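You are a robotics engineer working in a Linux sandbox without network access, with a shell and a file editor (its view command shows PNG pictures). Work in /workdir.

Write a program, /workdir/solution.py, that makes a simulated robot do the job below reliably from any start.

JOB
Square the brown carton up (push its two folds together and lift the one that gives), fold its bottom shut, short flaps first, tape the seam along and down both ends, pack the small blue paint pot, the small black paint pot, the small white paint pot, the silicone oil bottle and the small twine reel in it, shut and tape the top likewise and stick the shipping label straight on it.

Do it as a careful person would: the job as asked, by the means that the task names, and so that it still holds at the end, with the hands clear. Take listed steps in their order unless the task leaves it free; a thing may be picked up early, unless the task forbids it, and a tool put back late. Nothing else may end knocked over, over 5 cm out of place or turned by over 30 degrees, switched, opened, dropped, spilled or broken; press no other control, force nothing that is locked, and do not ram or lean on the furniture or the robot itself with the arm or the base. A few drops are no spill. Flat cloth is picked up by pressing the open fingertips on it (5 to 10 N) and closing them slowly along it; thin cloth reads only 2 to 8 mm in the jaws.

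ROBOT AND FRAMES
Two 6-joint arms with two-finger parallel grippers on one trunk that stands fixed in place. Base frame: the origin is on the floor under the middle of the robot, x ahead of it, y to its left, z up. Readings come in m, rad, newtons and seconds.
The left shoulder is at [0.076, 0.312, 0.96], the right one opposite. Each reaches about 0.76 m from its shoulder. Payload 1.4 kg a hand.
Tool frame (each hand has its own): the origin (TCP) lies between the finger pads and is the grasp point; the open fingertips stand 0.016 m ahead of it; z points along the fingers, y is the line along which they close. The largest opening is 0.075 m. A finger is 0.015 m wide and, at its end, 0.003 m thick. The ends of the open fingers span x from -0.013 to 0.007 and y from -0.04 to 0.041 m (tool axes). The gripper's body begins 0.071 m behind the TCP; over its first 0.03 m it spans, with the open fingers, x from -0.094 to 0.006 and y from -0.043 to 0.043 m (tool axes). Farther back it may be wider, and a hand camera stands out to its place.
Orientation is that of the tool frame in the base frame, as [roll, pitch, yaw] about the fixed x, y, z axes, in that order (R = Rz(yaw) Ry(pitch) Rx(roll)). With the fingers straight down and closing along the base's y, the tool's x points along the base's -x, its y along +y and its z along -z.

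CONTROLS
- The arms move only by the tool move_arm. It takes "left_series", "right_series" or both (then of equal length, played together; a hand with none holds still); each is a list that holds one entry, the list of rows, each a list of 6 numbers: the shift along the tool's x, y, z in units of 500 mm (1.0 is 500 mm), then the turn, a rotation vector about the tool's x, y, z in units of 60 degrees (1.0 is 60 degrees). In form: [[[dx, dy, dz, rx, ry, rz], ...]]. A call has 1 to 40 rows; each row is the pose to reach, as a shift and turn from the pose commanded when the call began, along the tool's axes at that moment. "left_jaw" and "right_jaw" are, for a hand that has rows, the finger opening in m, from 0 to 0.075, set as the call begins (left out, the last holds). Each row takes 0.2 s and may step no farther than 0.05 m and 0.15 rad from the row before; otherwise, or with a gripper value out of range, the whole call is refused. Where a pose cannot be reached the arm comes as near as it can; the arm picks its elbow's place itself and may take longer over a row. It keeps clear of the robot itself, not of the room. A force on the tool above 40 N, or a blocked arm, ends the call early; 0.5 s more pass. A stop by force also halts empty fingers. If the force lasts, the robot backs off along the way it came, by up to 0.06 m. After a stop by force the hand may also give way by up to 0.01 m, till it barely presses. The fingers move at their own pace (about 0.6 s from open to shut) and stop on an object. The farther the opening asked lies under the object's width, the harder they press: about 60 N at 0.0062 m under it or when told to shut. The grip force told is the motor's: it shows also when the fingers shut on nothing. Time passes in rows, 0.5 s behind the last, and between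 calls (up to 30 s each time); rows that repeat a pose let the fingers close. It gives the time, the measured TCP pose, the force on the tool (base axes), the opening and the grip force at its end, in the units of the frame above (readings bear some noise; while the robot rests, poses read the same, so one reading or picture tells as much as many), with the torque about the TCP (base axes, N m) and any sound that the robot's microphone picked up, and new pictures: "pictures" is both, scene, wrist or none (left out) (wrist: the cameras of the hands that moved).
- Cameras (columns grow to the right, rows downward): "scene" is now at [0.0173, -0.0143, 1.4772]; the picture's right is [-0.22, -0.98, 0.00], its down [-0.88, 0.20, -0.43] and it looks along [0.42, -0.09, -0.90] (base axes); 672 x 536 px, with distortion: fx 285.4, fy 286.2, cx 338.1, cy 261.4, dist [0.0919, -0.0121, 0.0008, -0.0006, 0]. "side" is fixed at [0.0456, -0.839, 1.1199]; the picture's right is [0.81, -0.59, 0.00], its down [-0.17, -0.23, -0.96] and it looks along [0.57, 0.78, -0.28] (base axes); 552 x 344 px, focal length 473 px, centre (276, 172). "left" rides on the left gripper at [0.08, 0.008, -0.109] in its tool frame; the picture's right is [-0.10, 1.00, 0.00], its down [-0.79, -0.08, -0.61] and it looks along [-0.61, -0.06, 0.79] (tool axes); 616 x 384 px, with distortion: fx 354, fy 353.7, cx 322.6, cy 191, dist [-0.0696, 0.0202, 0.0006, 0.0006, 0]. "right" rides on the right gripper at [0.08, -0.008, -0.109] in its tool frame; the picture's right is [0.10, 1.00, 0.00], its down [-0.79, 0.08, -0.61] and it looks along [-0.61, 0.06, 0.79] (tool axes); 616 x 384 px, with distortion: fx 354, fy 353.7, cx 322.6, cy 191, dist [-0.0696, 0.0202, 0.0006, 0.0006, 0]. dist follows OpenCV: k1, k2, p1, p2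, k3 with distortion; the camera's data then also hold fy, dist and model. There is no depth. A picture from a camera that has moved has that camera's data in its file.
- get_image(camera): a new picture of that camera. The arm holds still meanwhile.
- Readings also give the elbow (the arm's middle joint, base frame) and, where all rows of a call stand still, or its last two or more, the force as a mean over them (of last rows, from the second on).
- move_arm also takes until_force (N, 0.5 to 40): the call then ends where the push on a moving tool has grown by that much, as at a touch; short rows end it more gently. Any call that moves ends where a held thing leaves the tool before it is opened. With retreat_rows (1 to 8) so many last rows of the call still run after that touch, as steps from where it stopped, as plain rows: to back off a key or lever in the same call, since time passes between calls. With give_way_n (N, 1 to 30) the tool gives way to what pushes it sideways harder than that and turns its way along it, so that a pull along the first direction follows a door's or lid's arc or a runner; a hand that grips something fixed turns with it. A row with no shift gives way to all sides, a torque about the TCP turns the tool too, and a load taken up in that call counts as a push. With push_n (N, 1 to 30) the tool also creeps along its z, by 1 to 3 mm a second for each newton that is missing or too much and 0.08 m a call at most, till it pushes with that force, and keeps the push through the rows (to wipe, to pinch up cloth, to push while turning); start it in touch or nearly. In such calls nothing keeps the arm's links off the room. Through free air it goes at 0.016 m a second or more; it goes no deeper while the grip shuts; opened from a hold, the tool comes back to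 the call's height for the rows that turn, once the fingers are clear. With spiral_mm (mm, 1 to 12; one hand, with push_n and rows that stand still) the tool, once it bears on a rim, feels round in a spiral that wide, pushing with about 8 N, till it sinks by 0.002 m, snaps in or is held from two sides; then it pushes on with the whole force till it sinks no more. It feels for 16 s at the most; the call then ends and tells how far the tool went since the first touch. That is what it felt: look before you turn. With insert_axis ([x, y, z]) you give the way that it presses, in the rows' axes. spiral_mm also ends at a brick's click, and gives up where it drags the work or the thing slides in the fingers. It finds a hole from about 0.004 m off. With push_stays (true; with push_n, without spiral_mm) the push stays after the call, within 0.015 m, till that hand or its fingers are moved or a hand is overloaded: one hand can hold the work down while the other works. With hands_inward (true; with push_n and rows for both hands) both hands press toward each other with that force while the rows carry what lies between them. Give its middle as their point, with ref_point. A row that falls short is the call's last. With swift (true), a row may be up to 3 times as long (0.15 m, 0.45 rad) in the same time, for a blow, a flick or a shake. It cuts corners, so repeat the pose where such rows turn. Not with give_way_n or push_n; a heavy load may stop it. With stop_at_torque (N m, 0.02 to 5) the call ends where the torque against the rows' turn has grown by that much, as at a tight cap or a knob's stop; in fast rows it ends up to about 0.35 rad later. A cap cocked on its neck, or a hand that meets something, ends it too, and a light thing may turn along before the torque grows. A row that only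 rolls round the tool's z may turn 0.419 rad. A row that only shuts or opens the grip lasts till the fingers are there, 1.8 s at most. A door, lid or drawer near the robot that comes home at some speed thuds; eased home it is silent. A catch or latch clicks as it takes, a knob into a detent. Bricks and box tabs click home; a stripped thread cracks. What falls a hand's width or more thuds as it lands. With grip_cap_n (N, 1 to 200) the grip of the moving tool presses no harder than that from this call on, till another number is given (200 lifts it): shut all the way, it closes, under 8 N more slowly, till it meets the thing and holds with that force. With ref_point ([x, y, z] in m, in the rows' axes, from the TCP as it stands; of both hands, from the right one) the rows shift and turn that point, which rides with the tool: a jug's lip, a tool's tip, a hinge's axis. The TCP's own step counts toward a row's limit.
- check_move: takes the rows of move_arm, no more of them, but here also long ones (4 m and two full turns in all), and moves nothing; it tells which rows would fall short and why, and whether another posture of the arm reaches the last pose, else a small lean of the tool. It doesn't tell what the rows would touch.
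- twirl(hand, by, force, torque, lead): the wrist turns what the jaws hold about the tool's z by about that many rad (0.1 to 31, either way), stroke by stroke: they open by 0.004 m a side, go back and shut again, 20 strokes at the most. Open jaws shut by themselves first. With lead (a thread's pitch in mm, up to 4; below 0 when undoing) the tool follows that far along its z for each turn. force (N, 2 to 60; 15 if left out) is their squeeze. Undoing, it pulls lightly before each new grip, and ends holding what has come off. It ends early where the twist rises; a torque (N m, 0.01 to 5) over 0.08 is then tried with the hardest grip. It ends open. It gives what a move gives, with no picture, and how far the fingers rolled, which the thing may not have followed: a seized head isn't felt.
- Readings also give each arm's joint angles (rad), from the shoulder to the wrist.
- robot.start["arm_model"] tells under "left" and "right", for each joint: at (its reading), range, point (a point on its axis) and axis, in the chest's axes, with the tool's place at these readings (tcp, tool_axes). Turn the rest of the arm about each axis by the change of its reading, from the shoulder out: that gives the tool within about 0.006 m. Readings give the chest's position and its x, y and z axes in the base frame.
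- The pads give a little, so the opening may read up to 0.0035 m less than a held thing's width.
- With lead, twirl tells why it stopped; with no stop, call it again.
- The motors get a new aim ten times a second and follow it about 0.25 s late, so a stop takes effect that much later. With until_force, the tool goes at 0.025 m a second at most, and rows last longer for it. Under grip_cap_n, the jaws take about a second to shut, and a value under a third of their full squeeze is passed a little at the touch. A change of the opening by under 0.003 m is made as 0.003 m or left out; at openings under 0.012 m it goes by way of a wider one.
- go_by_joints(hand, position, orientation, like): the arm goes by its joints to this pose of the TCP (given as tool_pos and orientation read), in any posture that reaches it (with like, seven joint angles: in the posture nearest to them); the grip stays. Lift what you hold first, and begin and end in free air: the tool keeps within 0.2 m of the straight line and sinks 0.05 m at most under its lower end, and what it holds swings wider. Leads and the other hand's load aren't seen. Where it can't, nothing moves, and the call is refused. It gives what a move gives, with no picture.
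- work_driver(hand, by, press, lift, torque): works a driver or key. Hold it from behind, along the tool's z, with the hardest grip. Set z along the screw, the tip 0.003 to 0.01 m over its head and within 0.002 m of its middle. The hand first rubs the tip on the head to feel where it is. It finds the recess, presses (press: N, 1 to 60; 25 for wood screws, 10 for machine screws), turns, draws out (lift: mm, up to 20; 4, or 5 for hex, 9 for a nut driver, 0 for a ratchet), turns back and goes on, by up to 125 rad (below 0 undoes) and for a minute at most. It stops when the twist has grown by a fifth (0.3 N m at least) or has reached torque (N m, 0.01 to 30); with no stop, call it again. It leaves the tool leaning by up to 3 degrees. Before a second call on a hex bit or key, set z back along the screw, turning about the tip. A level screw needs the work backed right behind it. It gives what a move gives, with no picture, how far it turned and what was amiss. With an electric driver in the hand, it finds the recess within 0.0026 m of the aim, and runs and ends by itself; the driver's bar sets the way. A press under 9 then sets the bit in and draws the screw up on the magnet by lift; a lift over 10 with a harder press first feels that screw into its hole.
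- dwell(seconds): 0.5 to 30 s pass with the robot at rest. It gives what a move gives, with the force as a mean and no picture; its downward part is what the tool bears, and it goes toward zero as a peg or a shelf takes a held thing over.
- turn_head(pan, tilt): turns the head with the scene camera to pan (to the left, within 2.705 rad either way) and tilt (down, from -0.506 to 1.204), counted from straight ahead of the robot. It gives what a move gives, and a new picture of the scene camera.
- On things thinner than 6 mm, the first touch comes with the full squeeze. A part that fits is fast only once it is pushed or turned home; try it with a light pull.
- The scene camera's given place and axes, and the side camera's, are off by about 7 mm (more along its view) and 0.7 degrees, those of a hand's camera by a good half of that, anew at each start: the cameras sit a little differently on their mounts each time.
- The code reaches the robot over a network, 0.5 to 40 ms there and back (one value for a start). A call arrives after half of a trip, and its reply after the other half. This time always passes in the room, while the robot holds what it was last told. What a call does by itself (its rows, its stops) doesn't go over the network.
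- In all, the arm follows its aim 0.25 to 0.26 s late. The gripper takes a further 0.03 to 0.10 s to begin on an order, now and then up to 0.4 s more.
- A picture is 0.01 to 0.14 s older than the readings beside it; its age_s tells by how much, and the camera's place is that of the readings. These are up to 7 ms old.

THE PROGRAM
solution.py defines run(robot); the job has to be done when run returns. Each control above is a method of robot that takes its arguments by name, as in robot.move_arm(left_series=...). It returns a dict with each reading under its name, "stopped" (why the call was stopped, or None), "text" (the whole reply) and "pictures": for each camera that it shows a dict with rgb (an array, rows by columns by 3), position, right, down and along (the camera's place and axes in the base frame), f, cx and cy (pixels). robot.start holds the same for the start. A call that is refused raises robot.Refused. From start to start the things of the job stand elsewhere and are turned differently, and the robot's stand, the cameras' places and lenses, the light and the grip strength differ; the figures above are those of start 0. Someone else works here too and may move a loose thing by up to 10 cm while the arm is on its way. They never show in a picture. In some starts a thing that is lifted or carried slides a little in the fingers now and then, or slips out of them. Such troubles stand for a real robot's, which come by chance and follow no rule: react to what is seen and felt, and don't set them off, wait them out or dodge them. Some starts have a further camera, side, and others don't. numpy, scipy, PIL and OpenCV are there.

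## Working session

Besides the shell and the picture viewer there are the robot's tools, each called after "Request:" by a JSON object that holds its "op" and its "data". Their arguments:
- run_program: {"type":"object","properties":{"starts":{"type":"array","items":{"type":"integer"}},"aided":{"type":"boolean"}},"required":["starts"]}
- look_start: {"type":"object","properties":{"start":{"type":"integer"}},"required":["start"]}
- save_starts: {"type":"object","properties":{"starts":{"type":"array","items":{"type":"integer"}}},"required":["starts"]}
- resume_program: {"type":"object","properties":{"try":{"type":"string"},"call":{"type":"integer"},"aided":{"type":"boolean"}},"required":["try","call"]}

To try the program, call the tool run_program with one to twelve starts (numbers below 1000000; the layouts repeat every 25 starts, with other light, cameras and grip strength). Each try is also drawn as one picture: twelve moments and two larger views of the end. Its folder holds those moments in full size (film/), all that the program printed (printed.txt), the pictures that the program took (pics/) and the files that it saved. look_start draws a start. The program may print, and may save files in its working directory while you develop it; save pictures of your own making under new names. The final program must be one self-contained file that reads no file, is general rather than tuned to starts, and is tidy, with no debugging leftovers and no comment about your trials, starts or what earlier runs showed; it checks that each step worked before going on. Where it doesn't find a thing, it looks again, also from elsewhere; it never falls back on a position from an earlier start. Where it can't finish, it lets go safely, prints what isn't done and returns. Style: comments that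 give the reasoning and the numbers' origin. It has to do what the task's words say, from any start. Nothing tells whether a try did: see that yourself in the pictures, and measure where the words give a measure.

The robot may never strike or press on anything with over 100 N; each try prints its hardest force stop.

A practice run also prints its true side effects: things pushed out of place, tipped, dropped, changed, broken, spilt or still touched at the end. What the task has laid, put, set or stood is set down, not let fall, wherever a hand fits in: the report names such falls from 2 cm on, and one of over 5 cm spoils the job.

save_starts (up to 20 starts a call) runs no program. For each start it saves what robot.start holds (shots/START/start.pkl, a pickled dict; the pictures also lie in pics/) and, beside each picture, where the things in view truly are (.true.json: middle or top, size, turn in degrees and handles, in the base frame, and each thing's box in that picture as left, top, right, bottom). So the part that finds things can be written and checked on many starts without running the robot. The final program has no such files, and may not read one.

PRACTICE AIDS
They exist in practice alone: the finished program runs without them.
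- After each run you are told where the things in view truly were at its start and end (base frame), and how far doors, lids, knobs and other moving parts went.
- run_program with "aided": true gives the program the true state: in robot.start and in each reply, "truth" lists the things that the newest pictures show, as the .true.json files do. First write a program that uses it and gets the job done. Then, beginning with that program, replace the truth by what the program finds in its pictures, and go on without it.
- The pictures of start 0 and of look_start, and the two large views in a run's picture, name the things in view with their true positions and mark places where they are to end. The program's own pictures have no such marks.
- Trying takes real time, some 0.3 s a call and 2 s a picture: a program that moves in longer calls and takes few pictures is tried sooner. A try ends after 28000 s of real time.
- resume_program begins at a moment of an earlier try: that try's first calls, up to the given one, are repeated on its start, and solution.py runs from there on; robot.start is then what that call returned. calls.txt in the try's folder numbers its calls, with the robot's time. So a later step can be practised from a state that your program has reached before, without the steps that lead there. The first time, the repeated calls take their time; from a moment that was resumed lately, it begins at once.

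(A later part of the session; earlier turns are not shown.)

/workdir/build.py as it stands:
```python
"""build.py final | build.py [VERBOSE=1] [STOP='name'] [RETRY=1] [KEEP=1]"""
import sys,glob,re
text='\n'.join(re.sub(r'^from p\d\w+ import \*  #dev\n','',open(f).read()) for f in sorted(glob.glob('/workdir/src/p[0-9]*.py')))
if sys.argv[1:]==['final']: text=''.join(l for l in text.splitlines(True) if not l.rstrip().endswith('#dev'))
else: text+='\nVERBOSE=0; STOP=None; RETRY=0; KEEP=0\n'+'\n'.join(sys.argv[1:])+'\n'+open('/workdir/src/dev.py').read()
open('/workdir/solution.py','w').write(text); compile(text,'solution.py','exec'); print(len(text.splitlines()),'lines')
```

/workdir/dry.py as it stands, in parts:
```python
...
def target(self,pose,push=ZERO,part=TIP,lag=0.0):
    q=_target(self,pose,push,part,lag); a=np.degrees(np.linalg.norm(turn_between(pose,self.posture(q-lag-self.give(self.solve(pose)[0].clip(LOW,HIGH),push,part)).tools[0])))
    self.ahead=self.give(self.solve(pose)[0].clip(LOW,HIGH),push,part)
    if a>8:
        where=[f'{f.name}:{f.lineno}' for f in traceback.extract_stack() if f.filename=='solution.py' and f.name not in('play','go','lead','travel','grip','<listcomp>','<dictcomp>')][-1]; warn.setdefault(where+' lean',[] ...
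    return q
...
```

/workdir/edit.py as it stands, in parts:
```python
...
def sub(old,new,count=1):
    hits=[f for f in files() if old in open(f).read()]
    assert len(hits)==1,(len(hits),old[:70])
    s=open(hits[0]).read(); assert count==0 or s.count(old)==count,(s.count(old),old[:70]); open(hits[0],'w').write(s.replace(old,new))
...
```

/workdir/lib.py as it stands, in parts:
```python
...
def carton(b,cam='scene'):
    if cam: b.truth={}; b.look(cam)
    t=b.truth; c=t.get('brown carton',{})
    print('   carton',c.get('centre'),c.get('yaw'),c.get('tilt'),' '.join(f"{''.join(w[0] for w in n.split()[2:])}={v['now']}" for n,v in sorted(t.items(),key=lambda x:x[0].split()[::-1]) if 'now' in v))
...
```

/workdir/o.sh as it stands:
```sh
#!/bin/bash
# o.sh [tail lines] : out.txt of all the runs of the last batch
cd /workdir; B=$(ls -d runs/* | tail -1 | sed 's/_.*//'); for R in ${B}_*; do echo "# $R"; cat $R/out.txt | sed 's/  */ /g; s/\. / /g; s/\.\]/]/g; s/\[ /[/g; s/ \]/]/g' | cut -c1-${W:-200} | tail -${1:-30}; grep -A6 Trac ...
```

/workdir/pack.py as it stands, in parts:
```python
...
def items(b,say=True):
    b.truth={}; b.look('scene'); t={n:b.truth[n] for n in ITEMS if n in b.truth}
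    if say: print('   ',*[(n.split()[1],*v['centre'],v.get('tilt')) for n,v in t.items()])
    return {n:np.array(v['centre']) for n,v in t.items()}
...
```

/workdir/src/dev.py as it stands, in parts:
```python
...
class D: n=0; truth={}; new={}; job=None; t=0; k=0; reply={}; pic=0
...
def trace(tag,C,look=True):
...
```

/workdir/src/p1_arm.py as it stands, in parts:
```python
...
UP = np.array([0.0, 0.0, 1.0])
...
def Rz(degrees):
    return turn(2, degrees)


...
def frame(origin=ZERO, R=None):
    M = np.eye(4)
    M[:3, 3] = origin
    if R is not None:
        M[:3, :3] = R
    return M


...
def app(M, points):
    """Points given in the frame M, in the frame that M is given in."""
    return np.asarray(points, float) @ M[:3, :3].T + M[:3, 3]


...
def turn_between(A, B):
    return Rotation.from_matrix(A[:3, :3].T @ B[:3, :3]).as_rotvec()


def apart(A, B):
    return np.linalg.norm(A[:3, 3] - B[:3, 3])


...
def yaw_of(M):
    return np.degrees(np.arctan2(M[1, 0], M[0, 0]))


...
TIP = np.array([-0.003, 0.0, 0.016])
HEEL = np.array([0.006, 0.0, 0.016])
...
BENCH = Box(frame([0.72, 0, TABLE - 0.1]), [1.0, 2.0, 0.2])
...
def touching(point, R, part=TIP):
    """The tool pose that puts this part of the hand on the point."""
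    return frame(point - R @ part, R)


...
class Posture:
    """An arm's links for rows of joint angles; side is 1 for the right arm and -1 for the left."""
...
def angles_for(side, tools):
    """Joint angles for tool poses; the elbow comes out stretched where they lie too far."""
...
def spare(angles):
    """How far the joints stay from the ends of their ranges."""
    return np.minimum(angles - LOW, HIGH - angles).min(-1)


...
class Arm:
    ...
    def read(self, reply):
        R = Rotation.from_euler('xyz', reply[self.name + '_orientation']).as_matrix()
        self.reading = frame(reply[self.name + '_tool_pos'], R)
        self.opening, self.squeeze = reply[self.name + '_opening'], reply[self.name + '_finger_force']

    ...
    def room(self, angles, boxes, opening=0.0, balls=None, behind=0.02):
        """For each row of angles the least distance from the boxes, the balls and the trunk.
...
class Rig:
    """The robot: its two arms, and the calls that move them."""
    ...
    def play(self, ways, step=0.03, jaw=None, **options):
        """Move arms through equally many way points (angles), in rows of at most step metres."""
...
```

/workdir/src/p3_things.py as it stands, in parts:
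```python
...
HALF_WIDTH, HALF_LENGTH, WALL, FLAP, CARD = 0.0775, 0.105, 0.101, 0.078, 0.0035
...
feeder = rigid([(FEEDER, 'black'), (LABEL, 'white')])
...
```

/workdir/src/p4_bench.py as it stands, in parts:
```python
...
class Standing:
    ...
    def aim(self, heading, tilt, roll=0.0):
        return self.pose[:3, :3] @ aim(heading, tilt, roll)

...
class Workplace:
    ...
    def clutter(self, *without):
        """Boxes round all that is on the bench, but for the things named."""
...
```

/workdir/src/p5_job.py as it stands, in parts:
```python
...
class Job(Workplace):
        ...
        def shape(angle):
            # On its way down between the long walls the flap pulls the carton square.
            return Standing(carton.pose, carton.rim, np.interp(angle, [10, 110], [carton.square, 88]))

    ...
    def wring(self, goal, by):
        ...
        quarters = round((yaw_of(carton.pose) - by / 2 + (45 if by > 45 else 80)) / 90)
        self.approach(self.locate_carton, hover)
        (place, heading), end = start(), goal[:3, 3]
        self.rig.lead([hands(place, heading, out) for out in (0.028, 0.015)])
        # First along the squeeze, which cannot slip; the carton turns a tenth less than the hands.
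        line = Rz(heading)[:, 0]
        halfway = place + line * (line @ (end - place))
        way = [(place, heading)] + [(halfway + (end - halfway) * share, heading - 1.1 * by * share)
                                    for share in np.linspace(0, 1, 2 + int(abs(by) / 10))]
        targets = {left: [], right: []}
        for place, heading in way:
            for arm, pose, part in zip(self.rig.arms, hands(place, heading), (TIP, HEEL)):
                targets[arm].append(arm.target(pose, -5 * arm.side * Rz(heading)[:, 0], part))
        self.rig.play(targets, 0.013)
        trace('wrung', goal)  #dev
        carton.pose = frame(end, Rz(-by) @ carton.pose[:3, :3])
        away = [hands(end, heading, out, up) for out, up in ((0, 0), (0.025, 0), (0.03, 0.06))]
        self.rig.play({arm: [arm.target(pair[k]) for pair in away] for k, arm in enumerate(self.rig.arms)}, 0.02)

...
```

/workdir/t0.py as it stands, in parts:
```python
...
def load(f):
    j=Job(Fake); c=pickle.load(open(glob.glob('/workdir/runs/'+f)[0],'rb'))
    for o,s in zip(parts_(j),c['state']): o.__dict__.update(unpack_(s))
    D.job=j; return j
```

```bash
cd /workdir && cat src/p3_things.py && cat edit.py f.sh crop.py t0.py | head -120
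```

```text
from p2_picture import *  #dev

# ---------------------------------------------------------------------------------------------
# The things of the job, by their measured sizes
# ---------------------------------------------------------------------------------------------

RING = np.c_[np.cos(np.arange(16) * np.pi / 8), np.sin(np.arange(16) * np.pi / 8), np.zeros(16)]


def drum(radius, low, high, middle=ZERO):
    return np.r_[RING * radius + UP * low, RING * radius + UP * high] + middle


def cuboid(xs, ys, zs):
    return np.array(list(itertools.product(xs, ys, zs)))


def rigid(parts):
    """The model of a rigid thing: its parts at a given pose."""
    return lambda M: [(app(M, points), colour) for points, colour in parts]


# The carton, between the mid-planes of its walls. Its frame has y along the seam and z toward the
# end that is up; its sides are named as the robot sees them while it stands.
HALF_WIDTH, HALF_LENGTH, WALL, FLAP, CARD = 0.0775, 0.105, 0.101, 0.078, 0.0035
NEAR, LEFT, FAR, RIGHT = range(4)
OPEN, SHUT = np.zeros(4), np.full(4, 90.0)


def carton_wall(side, square):
    """A frame in the middle of a wall, x outward; square is the angle between the walls."""
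    across = Rz(square - 90) @ [HALF_WIDTH, 0, 0]
    middle = (-across, [0, HALF_LENGTH, 0], across, [0, -HALF_LENGTH, 0])[side]
    return frame(middle, Rz(180 - 90 * side + side % 2 * (square - 90)))


def carton_plates(middle, square, upper=OPEN, lower=OPEN):
    """For each side its wall, its upper flap and its lower flap."""
    plates = []
    for side in range(4):
        wall, width = middle @ carton_wall(side, square), 2 * (HALF_LENGTH, HALF_WIDTH)[side % 2]
        plates.append(Box(wall, [CARD, width, WALL]))
        for end, angle in ((1, upper[side]), (-1, lower[side])):
            # The short flaps are hinged one card's thickness deeper, so that they lie underneath.
            crease = frame(UP * end * (WALL / 2 - CARD * (side % 2)), Ry(-end * angle))
            plates.append(Box(wall @ crease @ frame(UP * end * FLAP / 2), [CARD, width - 0.005, FLAP]))
    return plates


def lying_plates(M, square, far_flaps=OPEN):
    """The carton on its long wall, whose middle is at M; y points along that wall to the left fold."""
    across = Rz(square - 90) @ [HALF_WIDTH, 0, 0]
    return carton_plates(M @ frame(UP * CARD / 2, Ry(-90)) @ frame(across), square, OPEN, far_flaps)


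def card(plates):
    return [(plate.corners(), 'card') for plate in plates]


def flat_carton(M):
    return card(lying_plates(M, 2))


# The tape gun lies on its side. Its frame is in the middle of the handle, x toward the head.
GUN_HEIGHT, GUN_WEIGHT, GUN_MIDDLE = 0.029, 3.7, np.array([0.115, 0.012, 0])
ROLL, ROLLER, ROLLER_RADIUS = np.array([0.13, 0.027, 0]), np.array([0.234, -0.032, 0]), 0.012
GUN_BALLS = np.array([(-0.04, 0, 0, 0.025), (0, 0, 0, 0.025), (0.04, 0, 0, 0.025), (*ROLL, 0.058),
                      (0.17, 0, 0, 0.035), (0.225, -0.025, 0, 0.032)])
gun = rigid([(cuboid((-0.055, 0.07), (-0.009, 0.009), (-0.0145, 0.0145)), 'red'),
             (np.r_[drum(0.012, -0.026, 0.026, ROLLER), drum(0.012, -0.026, 0.026, [0.18, 0, 0])], None),
             (drum(0.053, -0.0245, 0.0245, ROLL), 'tape'), (drum(0.0355, 0.023, 0.024, ROLL), 'red')])

# The label lies on its feeder. Their frame is in the label's middle, x away from its free end.
LABEL_HEIGHT, LABEL = 0.075, cuboid((-0.057, 0.057), (-0.038, 0.038), (0, 0.0001))
FEEDER = cuboid((-0.028, 0.084), (-0.06, 0.06), (-LABEL_HEIGHT, -0.001))
label = rigid([(LABEL, 'white')])
feeder = rigid([(FEEDER, 'black'), (LABEL, 'white')])


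class Item:
    """A thing to be packed, with its frame under its foot.

    It is taken by its top, with the TCP at the height grip; held is its width there.
    """

    def __init__(self, name, height, width, grip, held, parts):
        self.name, self.height, self.width, self.model = name, height, width, rigid(parts)
        self.grip, self.held = grip, held


def paint_pot(colour):
    # The paper label on the lower half may face any way.
    return Item(f'{colour} paint pot', 0.06, 0.044, 0.056, 0.037, [
        (drum(0.022, 0, 0.032), None), (drum(0.0215, 0.032, 0.038), colour), (drum(0.0187, 0.047, 0.0595), colour)])


MAT = 0.006
ITEMS = [paint_pot('blue'), paint_pot('black'), paint_pot('white'),
         Item('oil bottle', 0.074, 0.032, 0.077, 0.018,
              [(drum(0.016, 0, 0.04), None), (np.r_[drum(0.0155, 0.04, 0.05), drum(0.008, 0.05, 0.06)], 'yellow'),
               (drum(0.0092, 0.062, 0.074), 'white')]),
         Item('twine reel', 0.052, 0.044, 0.048, 0.043,
              [(drum(0.0195, 0.003, 0.05), 'red'), (drum(0.022, 0.05, 0.052), 'buff')])]


# ---------------------------------------------------------------------------------------------
# Looking
# ---------------------------------------------------------------------------------------------

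class Sighting:
    """Where a thing was seen, its further measures, and how far to trust that."""

    def __init__(self, pictures, pose, shape, doubt, share, score):
        self.pictures, self.pose, self.shape = pictures, pose, shape
        self.doubt, self.share, self.score = doubt, share, score

    @property
    def sure(self):
        """Most of the outline is there, the colours fill it, and its place is known to 4 mm."""
        return bool(self.share > 0.55 and self.score > 0.35 and self.doubt[:2].max() < 0.004)

    @property
    def clear(self):
        """No second look is needed. A model with free measures can be bent to fit a wrong place."""
        return self.sure and (self.share > 0.75 or not len(self.shape))


def measure(pictures, model, guess, shape=(), slack=()):
    """Fits model(pose, *shape) near a guess: the pose shifts and turns on the bench."""
    def placed(x):
        return frame(guess[:3, 3] + [x[0], x[1], 0], Rz(x[2]) @ guess[:3, :3])

    def parts(x):
        return model(placed(x), *(shape + x[3:]))

    x, doubt, share = fit(pictures, parts, [0.01, 0.01, 8, *slack], (0.016, 0.01, 0.006, 0.004))
    score = max(picture.best_shift(parts(x), ZERO[None])[1] for picture in pictures)
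    return Sighting(pictures, placed(x), shape + x[3:], doubt, share, score)


def search(picture, model, middle, reach, turns=(0,), shape=(), slack=()):
    """The best sighting within reach (along x, y) of a pose, at about one of these turns from it."""
    # A thing looks much the same within 8 cm, so one drawing serves a tile of twice that.
    tiles = [np.linspace(-r, r, 2 * int(np.ceil(r / 0.08)) + 1) for r in reach]
    shifts = np.array(list(itertools.product(*[np.arange(0, 2 * (t[1] - t[0]), 0.003) - (t[1] - t[0])
                                               for t in tiles], [0])))
    found = []
    for x, y, by in itertools.product(tiles[0][1::2], tiles[1][1::2], turns):
        seed = frame(middle[:3, 3] + [x, y, 0], Rz(by) @ middle[:3, :3])
        shift, score = picture.best_shift(model(seed, *shape), shifts)
        found.append((score, moved(seed, shift)))
    found.sort(key=lambda pair: -pair[0])
    return max((measure([picture], model, pose, shape, slack) for _, pose in found[:3]),
               key=lambda seen: seen.score + 0.5 * seen.share)


def bench_edge(picture):
    """The x at which the bench begins; its edge runs along y."""
    xs, ys = np.arange(0.14, 0.5, 0.003), np.arange(-0.72, 0.3, 0.01)
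    pixels = picture.project(cuboid(xs, ys, [TABLE]))
    seen = (picture.at(picture.hidden, pixels) == 0).reshape(len(xs), -1)
    wood = picture.at(picture.layer('bench'), pixels).reshape(len(xs), -1)
    rise = (wood[4:] - wood[:-4]) * seen[4:] * seen[:-4]
    return xs[2 + np.convolve(rise.sum(1), np.ones(3), 'same').argmax()]


def ground(picture, x, y):
    """A level frame on the mat or the bench at x, y, and the share of a disc there that shows it."""
    pixels = picture.project(np.r_[RING[::2] * 0.015, RING * 0.03] + [x, y, TABLE + MAT / 2])
    seen = picture.at(picture.hidden, pixels) == 0
    mat, bench = ((picture.at(picture.layer(colour), pixels) * seen).mean() for colour in ('mat', 'bench'))
    return frame([x, y, TABLE + MAT * (mat > bench)]), max(mat, bench)


# Pan and tilt from which the head sees the whole bench, and two others to look again from.
HEAD, OTHER_HEADS = (-0.35, 1.0), ((0.15, 0.95), (-0.8, 1.0))
BALL = np.r_[RING, RING[:, [2, 0, 1]], RING[:, [1, 2, 0]]]


class Eye:
    """The cameras. Its pictures come with corrected poses and with the arms marked as hidden."""

    def __init__(self, rig):
        self.rig, self.head, self.bench = rig, None, {}
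        self.errors = {name: np.zeros(6) for name in ('scene', 'left', 'right')}
        self.mounts = {arm.name: inv(arm.reading) @ Picture(rig.robot.start['pictures'][arm.name]).told
                       for arm in rig.arms}

    def hand_cameras(self, arm, angles):
        return arm.posture(angles).tools @ self.mounts[arm.name] @ twist(self.errors[arm.name])

    def take(self, camera):
        picture = Picture(self.rig.call('get_image', camera=camera)['pictures'][camera])
        picture.pose = picture.told @ twist(self.errors[camera])
        for arm in self.rig.arms:
            if arm.name == camera:
                picture.pose = self.hand_cameras(arm, arm.angles)[0]
                # The hand is dark, so the dark pixels near its drawing are taken for it too.
                hand = [finger_points(arm.opening, 1), finger_points(arm.opening, -1),
                        HAND_BODY[HAND_BODY[:, 2] > -0.09]]
                drawn = picture.draw([app(arm.pose, part) for part in hand])
                dark = (cv2.dilate(drawn, np.ones((31, 31))) > 0) & (picture.tones[..., 2] < 4.45)
                picture.hidden |= cv2.dilate(drawn | dark, np.ones((7, 7))) > 0
        for arm in self.rig.arms:
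            if arm.name != camera:
                balls = arm.balls(loaded=False)
                balls = balls[app(inv(picture.pose), balls[:, :3])[:, 2] > balls[:, 3] + 0.02]
                picture.hide([ball[:3] + (ball[3] + 0.005) * BALL for ball in balls])
        picture.bench = self.bench[camera] if camera in self.bench else bench_tones([picture])
        return picture

    def scene(self, head=HEAD):
        if head != self.head:
            self.rig.call('turn_head', pan=head[0], tilt=head[1])
            self.head = head
        return self.take('scene')

    def viewpoints(self, arm, points, boxes, count=7):
        """Postures, as unlike as can be, from which the hand's camera sees most of the points."""
        # The ranges keep the hand over the bench and the joints off their stops.
        Q = np.random.default_rng(0).uniform([-1.3, -0.4, 0.6, -1.4, 0.3, -1.9],
                                             [1.5, 1.2, 2.6, 1.4, 2.8, 1.9], (200000, 6))
        cameras = self.hand_cameras(arm, Q)
        seen = (points - cameras[:, None, :3, 3]) @ cameras[:, :3, :3]
        u, v = np.moveaxis(seen[..., :2] / seen[..., 2:].clip(0.01), 2, 0)
        # The shut fingers fill a wedge at the bottom of the picture.
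        share = ((abs(u) < 0.8) & (v > -0.48) & (v < np.minimum(0.35, abs(u) - 0.1))).mean(1)
        # From 33 degrees up, the camera looks over the things that stand beside the points.
        away = np.linalg.norm(seen.mean(1), axis=1)
        good = (share > 0.8) & (away < 0.58) & (cameras[:, 2, 3] - TABLE > 0.55 * away)
        Q = Q[good][arm.room(Q[good], boxes) > 0.04]
        self.candidates = len(Q)  #dev
        if len(Q) < count:
            raise Trouble(f'the {arm.name} camera cannot be brought over the carton')
        chosen = [Q[np.linalg.norm(Q - Q.mean(0), axis=1).argmax()]]
        while len(chosen) < count:
            chosen.append(Q[cdist(Q, chosen).min(1).argmax()])
        return sorted(chosen, key=lambda q: q[0])

    def calibrate(self, flat, scenes, views):
        """Finds the joints' and cameras' errors from pictures of the flat carton, whose size is known.

        views holds (arm, angles, picture). Returns where the carton lies.
        """
        names = list(self.errors)
        for name in names:
            own = scenes if name == 'scene' else [picture for arm, _, picture in views if arm.name == name]
            self.bench[name] = bench_tones(own, app(flat, np.r_[RING * 0.03, RING * 0.06] + [0, -HALF_WIDTH, 0]))
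            for picture in own:
                picture.bench, picture.layers = self.bench[name], {}

        def cameras(x):
            self.errors = dict(zip(names, x[3:21].reshape(3, 6)))
            self.rig.left.zero, self.rig.right.zero = x[21:].reshape(2, 6)
            return ([picture.told @ twist(self.errors['scene']) for picture in scenes]
                    + [self.hand_cameras(arm, angles)[0] for arm, angles, _ in views])

        def placed(x):
            return flat @ frame([x[0], x[1], 0], Rz(x[2]))

        # The cameras' errors are as the robot's description gives them; its 2 to 6 degrees at the
        # hand are shared among the joints, most at the wrist.
        spread = np.r_[0.02, 0.02, 2, 0.007, 0.007, 0.012, [0.012] * 3, 2 * ([0.003] * 3 + [0.006] * 3),
                       2 * [0.02, 0.02, 0.02, 0.035, 0.045, 0.05]]
        x, _, share = fit(scenes + [picture for _, _, picture in views], lambda x: flat_carton(placed(x)),
                          spread, (0.06, 0.04, 0.025, 0.015, 0.008, 0.004), cameras)
        print('  calibration', round(share, 2), (x[3:6] * 1000).round(), np.degrees(x[21:]).round(1))  #dev
        if share < 0.6:
            self.bench = {}
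            cameras(0 * x)
            raise Trouble('the pictures of the flat carton do not agree')
        return placed(x)
"""helpers for editing the sources"""
import re,glob
def files(): return sorted(glob.glob('/workdir/src/*.py'))
def sub(old,new,count=1):
    hits=[f for f in files() if old in open(f).read()]
    assert len(hits)==1,(len(hits),old[:70])
    s=open(hits[0]).read(); assert count==0 or s.count(old)==count,(s.count(old),old[:70]); open(hits[0],'w').write(s.replace(old,new))
def put(name,text,cls=None,after=None):
    """replace def name (or insert after def `after`); empty text deletes"""
    hits=[]
    for f in files():
        if f.endswith('dev.py'): continue
        s=open(f).read(); a=s.find(f'class {cls}') if cls else 0
        if a<0: continue
        ind='    ' if (text.startswith(' ') or cls or not text) else ''
        m=re.compile(rf'^(?:{ind}@\w+\n)?{ind}def {after or name}\(',re.M).search(s,a)
        if m:
            e=re.compile(rf'\n\n+(?= {{0,{len(ind)}}}[^ \n])|\n*\Z').search(s,m.end()); hits.append((f,s,m.start(),e))
    assert len(hits)==1,(name,len(hits))
    f,s,a,e=hits[0]; text=text.strip('\n'); gap='\n\n' if text.startswith(' ') else '\n\n\n'
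    if after: s=s[:e.start()]+gap+text+s[e.start():]
    elif text: s=s[:a]+text+s[e.start():]
    else: s=s[:a]+s[e.end():]
    open(f,'w').write(s)
#!/bin/bash
# filtered tail
W=${W:-260} ./o.sh 2000 | grep -v "see carton.* e $\|see carton.* e [a-z]\|see tape gun\|^ ck\|${X:-zzzz}" | sed 's/bb=[89]. *//; s/fb=[89]. *//; s/lb=9. *//; s/rb=9. *//; s/lw=[89]. *//; s/np.float64//g' | tail -${1:-60}
import cv2,glob,sys,numpy as np
# crop.py n x0 y0 x1 y1 scale [cols] [cam]
R=sorted(glob.glob('runs/*'))[-1]; n,x0,y0,x1,y1=map(int,sys.argv[1:6]); s=float(sys.argv[6]); cols=int(sys.argv[7]) if len(sys.argv)>7 else n
F=sorted(glob.glob(R+'/pics/*%s.png'%(sys.argv[8] if len(sys.argv)>8 else 'side')),key=lambda s:int(s.split('/')[-1].split('_')[0]))[-n:]
I=[cv2.resize(cv2.imread(f)[y0:y1,x0:x1],None,fx=s,fy=s,interpolation=cv2.INTER_CUBIC) for f in F]
while len(I)%cols: I.append(I[0]*0)
cv2.imwrite('v/m.png',np.vstack([np.hstack(I[i:i+cols]) for i in range(0,len(I),cols)]))
print(open(R+'/calls.txt').read().split('\n')[-2][:30])
import sys,pickle,numpy as np,glob
S={'__name__':'sol'}; exec(compile(open('/workdir/solution.py').read(),'solution.py','exec'),S); globals().update({k:v for k,v in S.items() if k[0]!='_'}); unpack_=S['unpack_']
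class Fake:
    class Refused(Exception): pass
    start=pickle.load(open('/workdir/shots/0/start.pkl','rb'))
def load(f):
    j=Job(Fake); c=pickle.load(open(glob.glob('/workdir/runs/'+f)[0],'rb'))
    for o,s in zip(parts_(j),c['state']): o.__dict__.update(unpack_(s))
    D.job=j; return j
```

```bash
cd /workdir && ls runs/088_start0 runs/088_start0/film | grep -v '^o0\|^see\|^ck' ; tail -12 runs/088_start0/out.txt | cut -c1-260; tail -5 runs/088_start0/calls.txt | cut -c1-300; cat runs/088_start0/printed.txt | tail -20 | cut -c1-400
```

```text
runs/088_start0:
calls.txt
film
film.png
out.txt
pics
printed.txt
solution.py

runs/088_start0/film:
00_643s.png
01_681s.png
02_758s.png
03_802s.png
04_886s.png
05_959s.png
06_1026s.png
07_1074s.png
08_1121s.png
09_1147s.png
10_1174s.png
11_1190s.png
   815 see carton [ 0.48  -0.215] -8 [93. 53. 96. -5. 89.] 0.98 0.92 0.6 e [-5. 14.] bb=90 bt=-1 ft=50 lt=89 rt=95 lw=88
    821 bent 2.7 r [ 47. -63. 157.] o29 F[ 2. -2.  6.] bb=90 bt=23 ft=50 lt=89 rt=95 lw=88 c[ 0.398 -0.214  0.792] t90
    826 far r [ 32. -68. 117.] o4 F[-0.  1. 16.] bb=90 bt=74 ft=50 lt=89 rt=95 lw=88 c[ 0.398 -0.215  0.794] t90
    833 left r [  8. -63. 218.] o30 F[ 0. -0. -1.] bb=90 fb=90 bt=39 ft=48 lt=89 rt=95 lw=88 c[ 0.398 -0.214  0.792] t90
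   835 see carton [ 0.476 -0.214] -13 [96. 55. 96. 45. 89.] 0.92 0.90 0.8 e  ft=48 lt=89 lw=88
== 835 t1173 (513s) tape the first half of the top seam
   ck 835
   836 see carton [ 0.475 -0.213] -13 [96. 56. 96. 47. 89.] 0.91 0.90 0.8 e  ft=48 lt=89 lw=88
   837 see carton [ 0.474 -0.213] -13 [96. 56. 96. 51. 89.] 0.94 0.90 0.8 e  ft=48 lt=89 lw=88
   840 see carton [ 0.475 -0.213] -13 [96. 56. 96. 51. 89.] 0.89 0.89 0.8 e [-1. 13.] bb=90 fb=90 bt=39 ft=48 lt=89 rt=95 lw=88
    STOP stopped in row 11 (left hand): the arm was blocked (hand on something outside); the comman
FAILED 843 a move was stopped in row 11 (left hand): the arm was blocked (hand on something outside); the commanded pose is now the measured one ['tape_half:1824', 'place_carton:2228', 'place_carton:2083', 'wring:2067', 'play:507']
839 1184.2 s move_arm
840 1184.2 s get_image
841 1185.6 s move_arm
842 1186.3 s move_arm
843 1189.5 s move_arm
```

View /workdir/runs/088_start0/film/11_1190s.png

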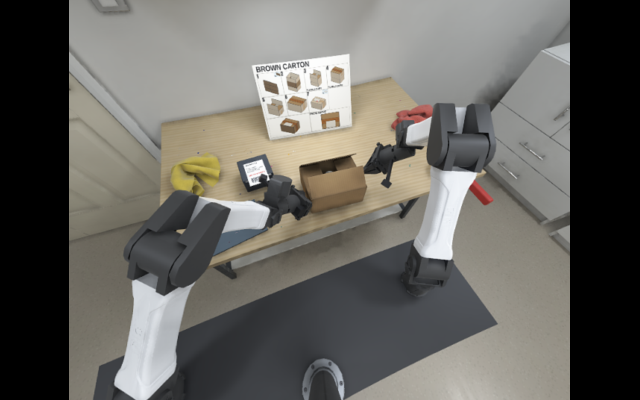

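```bash
cd /workdir && cat > /tmp/t.py <<'E'
exec(open('t0.py').read())
j=load('088*/ck0835.pkl'); c=j.carton; print(c.pose[:3,3],yaw_of(c.pose),j.home[:3,3],yaw_of(j.home),j.feeder[:3,3])
by=yaw_of(c.pose)-yaw_of(j.home); quarters=1
def hands(place, heading, out=0.0, up=0.0):
    half = (HALF_WIDTH, HALF_LENGTH)[quarters % 2]
    M = frame(place + UP * (c.rim - 0.03 + up), Rz(heading))
    aside = 0.008 * np.clip(by / 30, -1, 1)
    near, far = app(M, [[-half - 0.004 - out, 0.015 + aside, 0], [half + 0.006 + out, 0.015 - aside, 0.01]])
    return (touching(near, aim(np.interp(heading, [-100, 30], [-68, -50]), 52, 90)),touching(far, aim(50, 45, 90)))
place=c.pose[:3,3]; heading=yaw_of(c.pose)-90
for h in (heading,heading-1.1*by):
  for arm,pose,part in zip(j.rig.arms,hands(place,h),(TIP,HEEL)):
    q=arm.target(pose,-5*arm.side*Rz(h)[:,0],part); T=Posture(arm.side,q).tools[0]; q0=arm.target(pose); T0=Posture(arm.side,q0).tools[0]
    print(arm.name,q,spare(q).round(2),(T[:3,3]-T0[:3,3])*1000,np.degrees(np.linalg.norm(turn_between(T,T0))).round(), arm.room(q0[None],[BENCH,*j.clutter('carton')]))
E
python3 /tmp/t.py; grep -n "wrung\|ck 8\|ck 7\|ck 6" runs/088_start0/out.txt | cut -c1-220
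```

```text
[ 0.476 -0.214  0.74 ] -12.53830323343806 [ 0.46  -0.225  0.74 ] 4.0 [0.616 0.052 0.815]
left [ 0.746  0.839  1.658 -0.338  1.073 -1.976] 0.08 [-20.969 -30.006  16.359] 7.0 [0.058]
right [-0.381  0.611  1.88   0.388  0.79   0.428] 0.76 [-3.528 22.108  7.763] 5.0 [0.081]
left [ 0.788  0.753  1.828 -0.476  1.165 -1.914] 0.15 [ -9.444 -25.948  24.184] 7.0 [0.072]
right [-0.337  0.704  1.728  0.45   0.802  0.477] 0.77 [-11.763  26.551   4.658] 7.0 [0.082]
17:    474 wrung l [ 27. 117.  65.] o0 F[ 1.  3. -2.] r [  12. -112.   68.] o0 F[ 1. -4. -1.] bb=90 fb=90 lb=93 rb=94 lw=88 pot [ 60. 476.  36.] t0 y87
79:   ck 616
96:   ck 665
106:   ck 690
120:   ck 740
135:   ck 799
139:    808 wrung l [ 29. 119.  67.] o0 F[ 2.  4. -0.] r [  12. -109.   78.] o0 F[-2. -6. -1.] bb=90 bt=-1 ft=50 lt=89 rt=95 lw=88 c[ 0.406 -0.22   0.792] t90
149:   ck 835
```

```bash
cd /workdir && cat > /tmp/e.py <<'E'
from edit import *
sub("""        self.rig.play(targets, 0.013)
        trace('wrung', goal)  #dev
""","""        for k in range(len(way)): self.rig.play({arm: t[k:k + 1] for arm, t in targets.items()}, 0.013); trace(f'wring {way[k][0][:2]} {way[k][1]:.0f}', carton.pose)  #dev
        trace('wrung', goal)  #dev
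""")
E
python3 /tmp/e.py; python3 build.py VERBOSE=2 "STOP='turn the carton round for the rest of the top seam'"
```

```text
2252 lines
```

Request:
{"op": "resume_program", "data": {"try": "088_start0", "call": 835, "aided": true}}

```text
start 0: the program ran to its end; ended at 1190 s after 12 calls; force stops 0; side effects: small twine reel was let fall 2 cm into its place; picture: runs/089_start0/film.png
truly, at the start (base frame, m): brown carton middle [0.503, -0.131, 0.742], turned -96.0 degrees; small blue paint pot middle [0.487, 0.254, 0.776], turned -89.0 degrees; brown carton inside top [0.459, -0.126, 0.821], turned -96.0 degrees; small black paint pot middle [0.499, 0.177, 0.776], turned -81.0 degrees; small white paint pot middle [0.512, 0.1, 0.776], turned -73.0 degrees; silicone oil bottle middle [0.413, 0.209, 0.783], turned -81.0 degrees; small twine reel middle [0.428, 0.12, 0.772], turned 99.0 degrees; shipping label middle [0.621, 0.033, 0.815], turned -87.0 degrees; brown carton left bottom flap middle [0.42, -0.095, 0.748], turned to 0.0 degrees (shut 90.0, open 0.0); brown carton front bottom flap middle [0.414, -0.122, 0.742], turned to 0.0 degrees (shut 90.0, open 0.0); brown carton back bottom flap middle [0.397, -0.276, 0.751], turned to 0.0 degrees (shut 90.0, open 0.0); brown carton left wall middle [0.506, -0.104, 0.748], turned to 2.0 degrees (shut 90.0, open 0.0); brown carton right bottom flap middle [0.398, -0.303, 0.744], turned to -0.0 degrees (shut 90.0, open 0.0); brown carton back wall middle [0.487, -0.285, 0.751], turned to 178.0 degrees (shut 90.0, open 0.0); brown carton right wall middle [0.484, -0.313, 0.744], turned to 2.0 degrees (shut 90.0, open 0.0); brown carton left top flap middle [0.592, -0.113,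 0.748], turned to 0.0 degrees (shut 90.0, open 0.0)
truly, at the end (base frame, m): brown carton middle [0.402, -0.224, 0.792], turned 78.0 degrees; shipping label middle [0.621, 0.033, 0.815], turned -87.0 degrees; brown carton right wall middle [0.502, -0.132, 0.792], turned to 87.5 degrees (shut 90.0, open 0.0); brown carton left wall middle [0.458, -0.341, 0.792], turned to 87.5 degrees (shut 90.0, open 0.0); brown carton left top flap middle [0.465, -0.302, 0.84], turned to 88.7 degrees (shut 90.0, open 0.0); brown carton right top flap middle [0.495, -0.171, 0.836], turned to 94.7 degrees (shut 90.0, open 0.0); brown carton front top flap middle [0.43, -0.23, 0.869], turned to 48.1 degrees (shut 90.0, open 0.0); brown carton back top flap middle [0.534, -0.244, 0.874], turned to 38.8 degrees (shut 90.0, open 0.0); brown carton back wall middle [0.558, -0.249, 0.792], turned to 92.5 degrees (shut 90.0, open 0.0); label feeder middle [0.647, 0.035, 0.777], turned -87.0 degrees; order board middle [0.458, 0.17, 0.743], turned -81.0 degrees; red tape gun middle [0.368, -0.744, 0.769], turned -1.0 degrees
truly, parts that move: brown carton left bottom flap turns from 90 (shut) to 0 (open) degrees: 0 at the start, 0 to 93.3 on the way, 89.7 at the end; brown carton front bottom flap turns from 90 (shut) to 0 (open) degrees: 0 at the start, 0 to 90.3 on the way, 90 at the end; brown carton back bottom flap turns from 90 (shut) to 0 (open) degrees: 0 at the start, 0 to 90.4 on the way, 90 at the end; brown carton left wall turns from 90 (shut) to 0 (open) degrees: 2 at the start, 2 to 87.5 on the way, 87.5 at the end; brown carton right bottom flap turns from 90 (shut) to 0 (open) degrees: -0 at the start, -0 to 94.7 on the way, 91.5 at the end; brown carton back wall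 turns from 90 (shut) to 0 (open) degrees: 178 at the start, 92.5 to 178 on the way, 92.5 at the end; brown carton right wall turns from 90 (shut) to 0 (open) degrees: 2 at the start, 2 to 87.5 on the way, 87.5 at the end; brown carton left top flap turns from 90 (shut) to 0 (open) degrees: 0 at the start, 0 to 108 on the way, 88.7 at the end
```

```bash
cd /workdir && W=330 ./f.sh 20; grep -o "STOP.*" runs/089_start0/out.txt
```

```text
# runs/089_start0
resumed /workdir/runs/088_start0/ck0835.pkl
== 835 t1173 (0s) tape the first half of the top seam
 840 see carton [0.475 -0.213] -13 [96 56 96 50 89] 0.88 0.88 0.8 e [-1 13] bt=39 ft=48 lt=89 rt=95 
 844 wring [0.475 -0.213] -103 l [11 112 78] o0 F[-0 6 0] r [17 -115 76] o0 F[-3 -7 -0] bt=39 ft=48 lt=89 rt=95 c[0.398 -0.214 0.792] t90
 846 wring [0.472 -0.228] -103 l [17 104 78] o0 F[-1 7 -0] r [13 -123 76] o0 F[-2 -4 -2] bt=39 ft=48 lt=89 rt=95 c[0.398 -0.217 0.792] t90
 STOP stopped in row 2 (left hand): the arm was blocked (hand on something outside); the command
FAILED 847 a move was stopped in row 2 (left hand): the arm was blocked (hand on something outside); the commanded pose is now the measured one ['tape_half:1824', 'place_carton:2229', 'place_carton:2083', 'wring:2067', 'play:507']
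STOP stopped in row 2 (left hand): the arm was blocked (hand on something outside); the command
```

```bash
cd /workdir && cat runs/*/out.txt runs/*/printed.txt 2>/dev/null | grep -o "stopped in row.*" | sed 's/row [0-9]*//; s/[0-9.]* N//; s/;.*//' | cut -c1-110 | sort | uniq -c | sort -rn | head -20; grep -l "arm was blocked" runs/*/out.txt runs/*/printed.txt | tr '\n' ' '
```

```text
     12 stopped in  (left hand): the arm was blocked (hand on something outside)
     11 stopped in  (right hand): the held thing left the tool
      6 stopped in  (left hand): the force on the tool passed its limit at  (the readings are from after the stop)
      4 stopped in  (right hand): the arm was blocked (hand on something outside)
      3 stopped in  (right hand): the force on the tool passed its limit at  (the readings are from after the stop)
      3 stopped in  (right hand): the force on the tool passed its limit at  (the readings are
      3 stopped in  (left hand): the held thing left the tool
      3 stopped in  (left hand): the force on the tool passed its limit at  (the readings are 
      2 stopped in  (right hand): the arm was blocked
      1 stopped in  (left hand): the arm was blocked
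runs/008_start15/out.txt runs/017_start15/out.txt runs/038_start15/out.txt runs/057_start15/out.txt runs/064_start15/out.txt runs/065_start15/out.txt runs/079_start0/out.txt runs/085_start0/out.txt runs/088_start0/out.txt runs/089_start0/out.txt 
```

```bash
cd /workdir && cat >> src/dev.py <<'E'
_send=Rig.send
def send(self,rows,jaw,options):
    r=_send(self,rows,jaw,options)
    for a,Q in rows.items():
        T=Posture(a.side,Q[-1]).tools[0]; d=apart(T,a.reading); e=Q[-1]-angles_for(a.side,a.reading)[0]
        if d>0.058 or r and 'blocked' in r: print(f'    DEV {D.n} {a.name} {d*1000:.0f}mm {np.degrees(np.linalg.norm(turn_between(T,a.reading))):.0f}deg',e.round(2),len(Q),'STOP' if r else '')
    return r
Rig.send=send
E
cat > /tmp/e.py <<'E'
from edit import *
sub("2 + int(abs(by) / 10))]","2 + int(abs(by) / 2))]")
E
python3 /tmp/e.py; python3 build.py VERBOSE=1 "STOP='turn the carton round for the rest of the top seam'"
```

```text
2260 lines
```

Request:
{"op": "resume_program", "data": {"try": "088_start0", "call": 835}}

```text
start 0: the program ran to its end; ended at 1220 s after 33 calls; force stops 0; side effects: pk carton back top is still touched; pk carton front top is still touched; small twine reel was let fall 2 cm into its place; picture: runs/090_start0/film.png
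truly, at the start (base frame, m): brown carton middle [0.503, -0.131, 0.742], turned -96.0 degrees; small blue paint pot middle [0.487, 0.254, 0.776], turned -89.0 degrees; brown carton inside top [0.459, -0.126, 0.821], turned -96.0 degrees; small black paint pot middle [0.499, 0.177, 0.776], turned -81.0 degrees; small white paint pot middle [0.512, 0.1, 0.776], turned -73.0 degrees; silicone oil bottle middle [0.413, 0.209, 0.783], turned -81.0 degrees; small twine reel middle [0.428, 0.12, 0.772], turned 99.0 degrees; shipping label middle [0.621, 0.033, 0.815], turned -87.0 degrees; brown carton left bottom flap middle [0.42, -0.095, 0.748], turned to 0.0 degrees (shut 90.0, open 0.0); brown carton front bottom flap middle [0.414, -0.122, 0.742], turned to 0.0 degrees (shut 90.0, open 0.0); brown carton back bottom flap middle [0.397, -0.276, 0.751], turned to 0.0 degrees (shut 90.0, open 0.0); brown carton left wall middle [0.506, -0.104, 0.748], turned to 2.0 degrees (shut 90.0, open 0.0); brown carton right bottom flap middle [0.398, -0.303, 0.744], turned to -0.0 degrees (shut 90.0, open 0.0); brown carton back wall middle [0.487, -0.285, 0.751], turned to 178.0 degrees (shut 90.0, open 0.0); brown carton right wall middle [0.484, -0.313, 0.744], turned to 2.0 degrees (shut 90.0, open 0.0); brown carton left top flap middle [0.592, -0.113, 0.748], turned to 0.0 degrees (shut 90.0, open 0.0)
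truly, at the end (base frame, m): brown carton middle [0.395, -0.235, 0.792], turned 89.0 degrees; brown carton right top flap middle [0.477, -0.165, 0.836], turned to 94.6 degrees (shut 90.0, open 0.0); brown carton right wall middle [0.476, -0.126, 0.792], turned to 87.5 degrees (shut 90.0, open 0.0); brown carton back top flap middle [0.515, -0.23, 0.849], turned to 80.9 degrees (shut 90.0, open 0.0); brown carton front top flap middle [0.434, -0.235, 0.848], turned to 82.2 degrees (shut 90.0, open 0.0); brown carton back wall middle [0.554, -0.231, 0.792], turned to 92.5 degrees (shut 90.0, open 0.0); brown carton left top flap middle [0.472, -0.3, 0.839], turned to 89.5 degrees (shut 90.0, open 0.0); brown carton front bottom flap middle [0.434, -0.235, 0.742], turned to 90.0 degrees (shut 90.0, open 0.0); brown carton left wall middle [0.473, -0.34, 0.792], turned to 87.5 degrees (shut 90.0, open 0.0); label feeder middle [0.647, 0.035, 0.777], turned -87.0 degrees; red tape gun middle [0.368, -0.744, 0.769], turned -1.0 degrees; order board middle [0.458, 0.17, 0.743], turned -81.0 degrees
truly, parts that move: brown carton left bottom flap turns from 90 (shut) to 0 (open) degrees: 0 at the start, 0 to 0 on the way, 0 at the end; brown carton front bottom flap turns from 90 (shut) to 0 (open) degrees: 0 at the start, 0 to 90 on the way, 90 at the end; brown carton back bottom flap turns from 90 (shut) to 0 (open) degrees: 0 at the start, 0 to 0 on the way, 0 at the end; brown carton left wall turns from 90 (shut) to 0 (open) degrees: 2 at the start, 2 to 87.5 on the way, 87.5 at the end; brown carton right bottom flap turns from 90 (shut) to 0 (open) degrees: -0 at the start, -0 to -0 on the way, -0 at the end; brown carton back wall turns from 90 (shut) to 0 (open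) degrees: 178 at the start, 92.5 to 178 on the way, 92.5 at the end; brown carton right wall turns from 90 (shut) to 0 (open) degrees: 2 at the start, 2 to 87.5 on the way, 87.5 at the end; brown carton left top flap turns from 90 (shut) to 0 (open) degrees: 0 at the start, 0 to 89.5 on the way, 89.5 at the end
```

```bash
cd /workdir && W=230 ./f.sh 40
```

```text
# runs/090_start0
resumed /workdir/runs/089_start0/ck0835.pkl
== 835 t1173 (0s) tape the first half of the top seam
 843 wring [0.476 -0.214] -103 l [11 112 77] o0 F[-2 8 -1] r [16 -115 77] o0 F[-2 -7 0]
 844 wring [0.472 -0.228] -103 l [17 106 77] o0 F[1 8 1] r [14 -122 77] o0 F[-3 -4 -2]
 845 wring [0.471 -0.228] -101 l [16 103 78] o0 F[3 4 0] r [15 -124 77] o0 F[-4 -4 -1]
 846 wring [0.469 -0.227] -99 l [11 103 73] o0 F[3 4 -1] r [16 -124 77] o0 F[-4 -4 -1]
 847 wring [0.468 -0.227] -97 l [6 102 72] o0 F[4 4 -1] r [18 -124 77] o0 F[-3 -5 -1]
 848 wring [0.467 -0.227] -95 l [1 101 72] o0 F[4 4 -1] r [21 -124 77] o0 F[-3 -5 -2]
 849 wring [0.465 -0.226] -93 l [-5 102 73] o0 F[3 2 -2] r [23 -124 77] o0 F[-3 -4 -1]
 850 wring [0.464 -0.226] -90 l [-10 102 72] o0 F[2 4 -1] r [28 -122 77] o0 F[-3 -4 -1]
 851 wring [0.463 -0.226] -88 l [-16 101 72] o0 F[3 4 -1] r [29 -122 77] o0 F[-2 -5 -3]
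 852 wring [0.461 -0.225] -86 l [-21 101 72] o0 F[3 4 -2] r [32 -121 77] o0 F[-4 -5 -0]
 853 wring [0.46 -0.225] -84 l [-26 100 71] o0 F[2 4 -1] r [36 -119 78] o0 F[-2 -5 -2]
 853 wrung l [21 114 71] o0 F[2 4 -1] r [15 -114 78] o0 F[-2 -5 -2]
 DEV 866 left 72mm 12deg [0.01 0.06 0.04 0.11 -0 0.02] 2 
 DEV 867 left 92mm 15deg [0.01 0.07 0.06 0.12 -0 0.02] 2 
 DEV 868 left 79mm 12deg [0.01 0.07 0.04 0.1 -0.01 0.01] 2 
 868 held l [9 62 126] o45 F[-1 2 7]
FAILED 868 the long flaps do not go down ['tape_half:1825', 'hold_flaps:1809']
```

```bash
cd /workdir && ls runs/090_start0/film runs/090_start0/pics | tr '\n' ' '; python3 -c "
import cv2
im=cv2.imread('runs/090_start0/film.png'); print(im.shape); h=im.shape[0]; cv2.imwrite('v/m.png',im[int(h*0.6):])"
```

```text
runs/090_start0/film: 00_1173s.png 01_1173s.png 02_1173s.png 03_1174s.png 04_1174s.png 05_1184s.png 06_1184s.png 07_1206s.png 08_1206s.png 09_1212s.png 10_1212s.png 11_1220s.png  runs/090_start0/pics: 902_scene.json 902_scene.png 903_scene.json 903_scene.png 904_scene.json 904_scene.png 907_scene.json 907_scene.png 924_scene.json 924_scene.png 925_scene.json 925_scene.png 927_scene.json 927_scene.png (1000, 1280, 3)
```

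View /workdir/v/m.png

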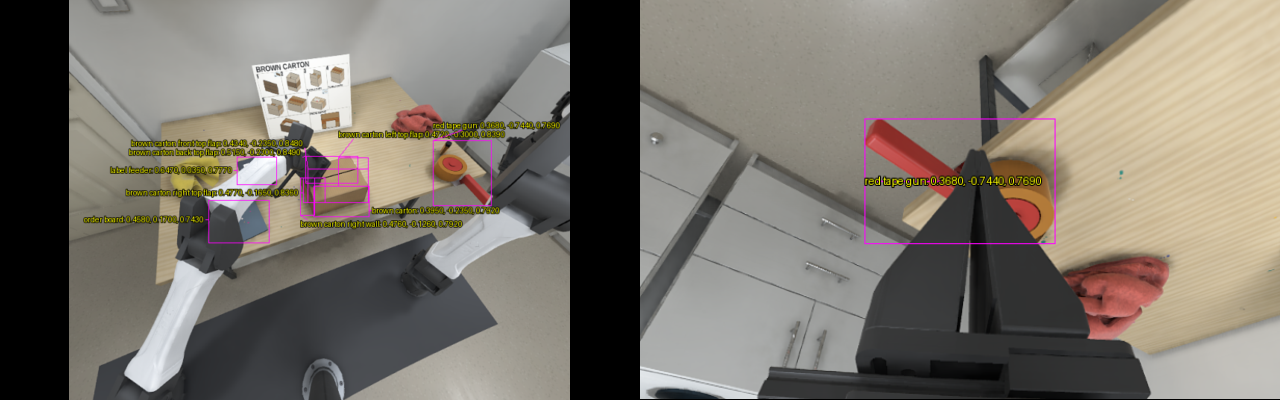

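```bash
cd /workdir && grep -h " held l" runs/08[1-7]*/out.txt | cut -c1-200; sed -n '106,134p' runs/088_start0/out.txt | grep -v "see carton" | sed 's/bb=90//; s/fb=90//; s/lw=88.*//' | cut -c1-170; grep -h "see.*pot\|see.*reel\| in r\|see.*oil" runs/088_start0/out.txt | grep " in r" | sed 's/bb=.*lw=88//' | cut -c1-200
```

```text
    380 held l [  7.  63. 193.] o44 F[-2.  0.  5.] bb=24 fb=90 lb=93 rb=95 ft=1 lw=88 c[ 0.383 -0.23   0.869] t90
    300 held l [  6.  66. 194.] o44 F[-2.  1.  5.] bb=89 fb=90 lb=93 rb=95 ft=3 lw=88 c[ 0.362 -0.223  0.869] t90
    300 held l [  8.  65. 195.] o44 F[-3.  1.  5.] bb=88 fb=89 lb=93 rb=95 ft=3 lw=88 c[ 0.362 -0.222  0.869] t90
    394 held l [  8.  64. 196.] o44 F[ 2. -2.  8.] bb=90 fb=90 lb=93 rb=95 bt=2 c[ 0.54  -0.243  0.869] t90
    300 held l [  7.  62. 194.] o44 F[-3.  2.  8.] bb=90 fb=90 lb=93 rb=95 ft=3 lw=88 c[ 0.362 -0.223  0.869] t90
    391 held l [  7.  61. 196.] o44 F[ 1. -1. 10.] bb=90 fb=90 lb=93 rb=95 c[ 0.539 -0.248  0.869] t90
   ck 690
   way 1 (-10, 90, np.float64(0.03)) [0.752 0.016]
    700 bent 2.9 r [-23.  75. 147.] o31 F[-2.  2.  6.]  lb=90 rb=94 bt=-1 rt=26 
    705 left r [-19.  57. 214.] o70 F[-0. -0. -0.]  lb=90 rb=94 bt=-1 rt=12 
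    717 56 r [-33.  89. 161.] o75 F[-0.  1.  3.]  lb=90 rb=94 bt=-1 rt=47 
    727 128 r [-36. 102.  70.] o75 F[ 1. -3.  2.]  lb=90 rb=92 bt=-1 rt=128 
    734 pinched 3.5 r [-31. 111.  64.] o11 F[-0.  1.  0.]  lb=90 rb=92 bt=-1 rt=169 
    738 out r [-41.  99. 182.] o60 F[ 1. -0. -1.]   rb=92 bt=-1 rt=95 
   ck 740
   way 3 (20, -90, np.float64(0.0)) [0.371 0.02 ]
    750 bent 2.0 r [  5. -70. 148.] o14 F[-4. -0.  7.]   lb=90 bt=-1 lt=34 rt=95 
    755 left r [  6. -62. 236.] o68 F[-3. -1. -1.]  lb=90 bt=-1 lt=19 rt=95 
    768 half r [ 40. -66. 133.] o0 F[ 1. -3.  4.]  lb=90 bt=-1 lt=57 rt=95 
    774 down r [ 18. -38.  87.] o0 F[2. 2. 1.]   lb=90 bt=-1 lt=106 rt=95 
    788 half l [-28.  29. 155.] o0 F[-3.  1. 11.] r [ 45. -37.  94.] o0 F[ 4. -0. -0.]   lb=90 bt=-1 ft=44 lt=99 rt=95 
    794 down l [-27.  34. 112.] o0 F[ 0. -3. 10.] r [ 36. -39.  92.] o0 F[ 1. -0.  2.]   lb=90 bt=-1 ft=91 lt=101 rt=95 
    519 in r [ 35. -74.  57.] o36 F[-2.  0. -0.]  pot [ 37. -88.  50.] t15 y-44
    568 in r [-24. -73.  60.] o36 F[-2. -0.  0.]  pot [-25. -85.  52.] t11 y81
    613 in r [ 34. -11.  51.] o36 F[ 0. -0.  0.]  pot [ 37. -26.  44.] t14 y40
    662 in r [ -0. -43.  71.] o19 F[1. 1. 4.]  tle [ -1. -55.  44.] t1 y28
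    687 in r [-23.  -4.  57.] o41 F[-2. -1.  2.]  eel [-23. -23.  62.] t27 y26
    STOP stopped in row 11 (left hand): the arm was blocked (hand on something outside); the comman
FAILED 843 a move was stopped in row 11 (left hand): the arm was blocked (hand on something outside); the commanded pose is now the measured one ['tape_half:1824', 'place_carton:2228', 'place_carton:2
```

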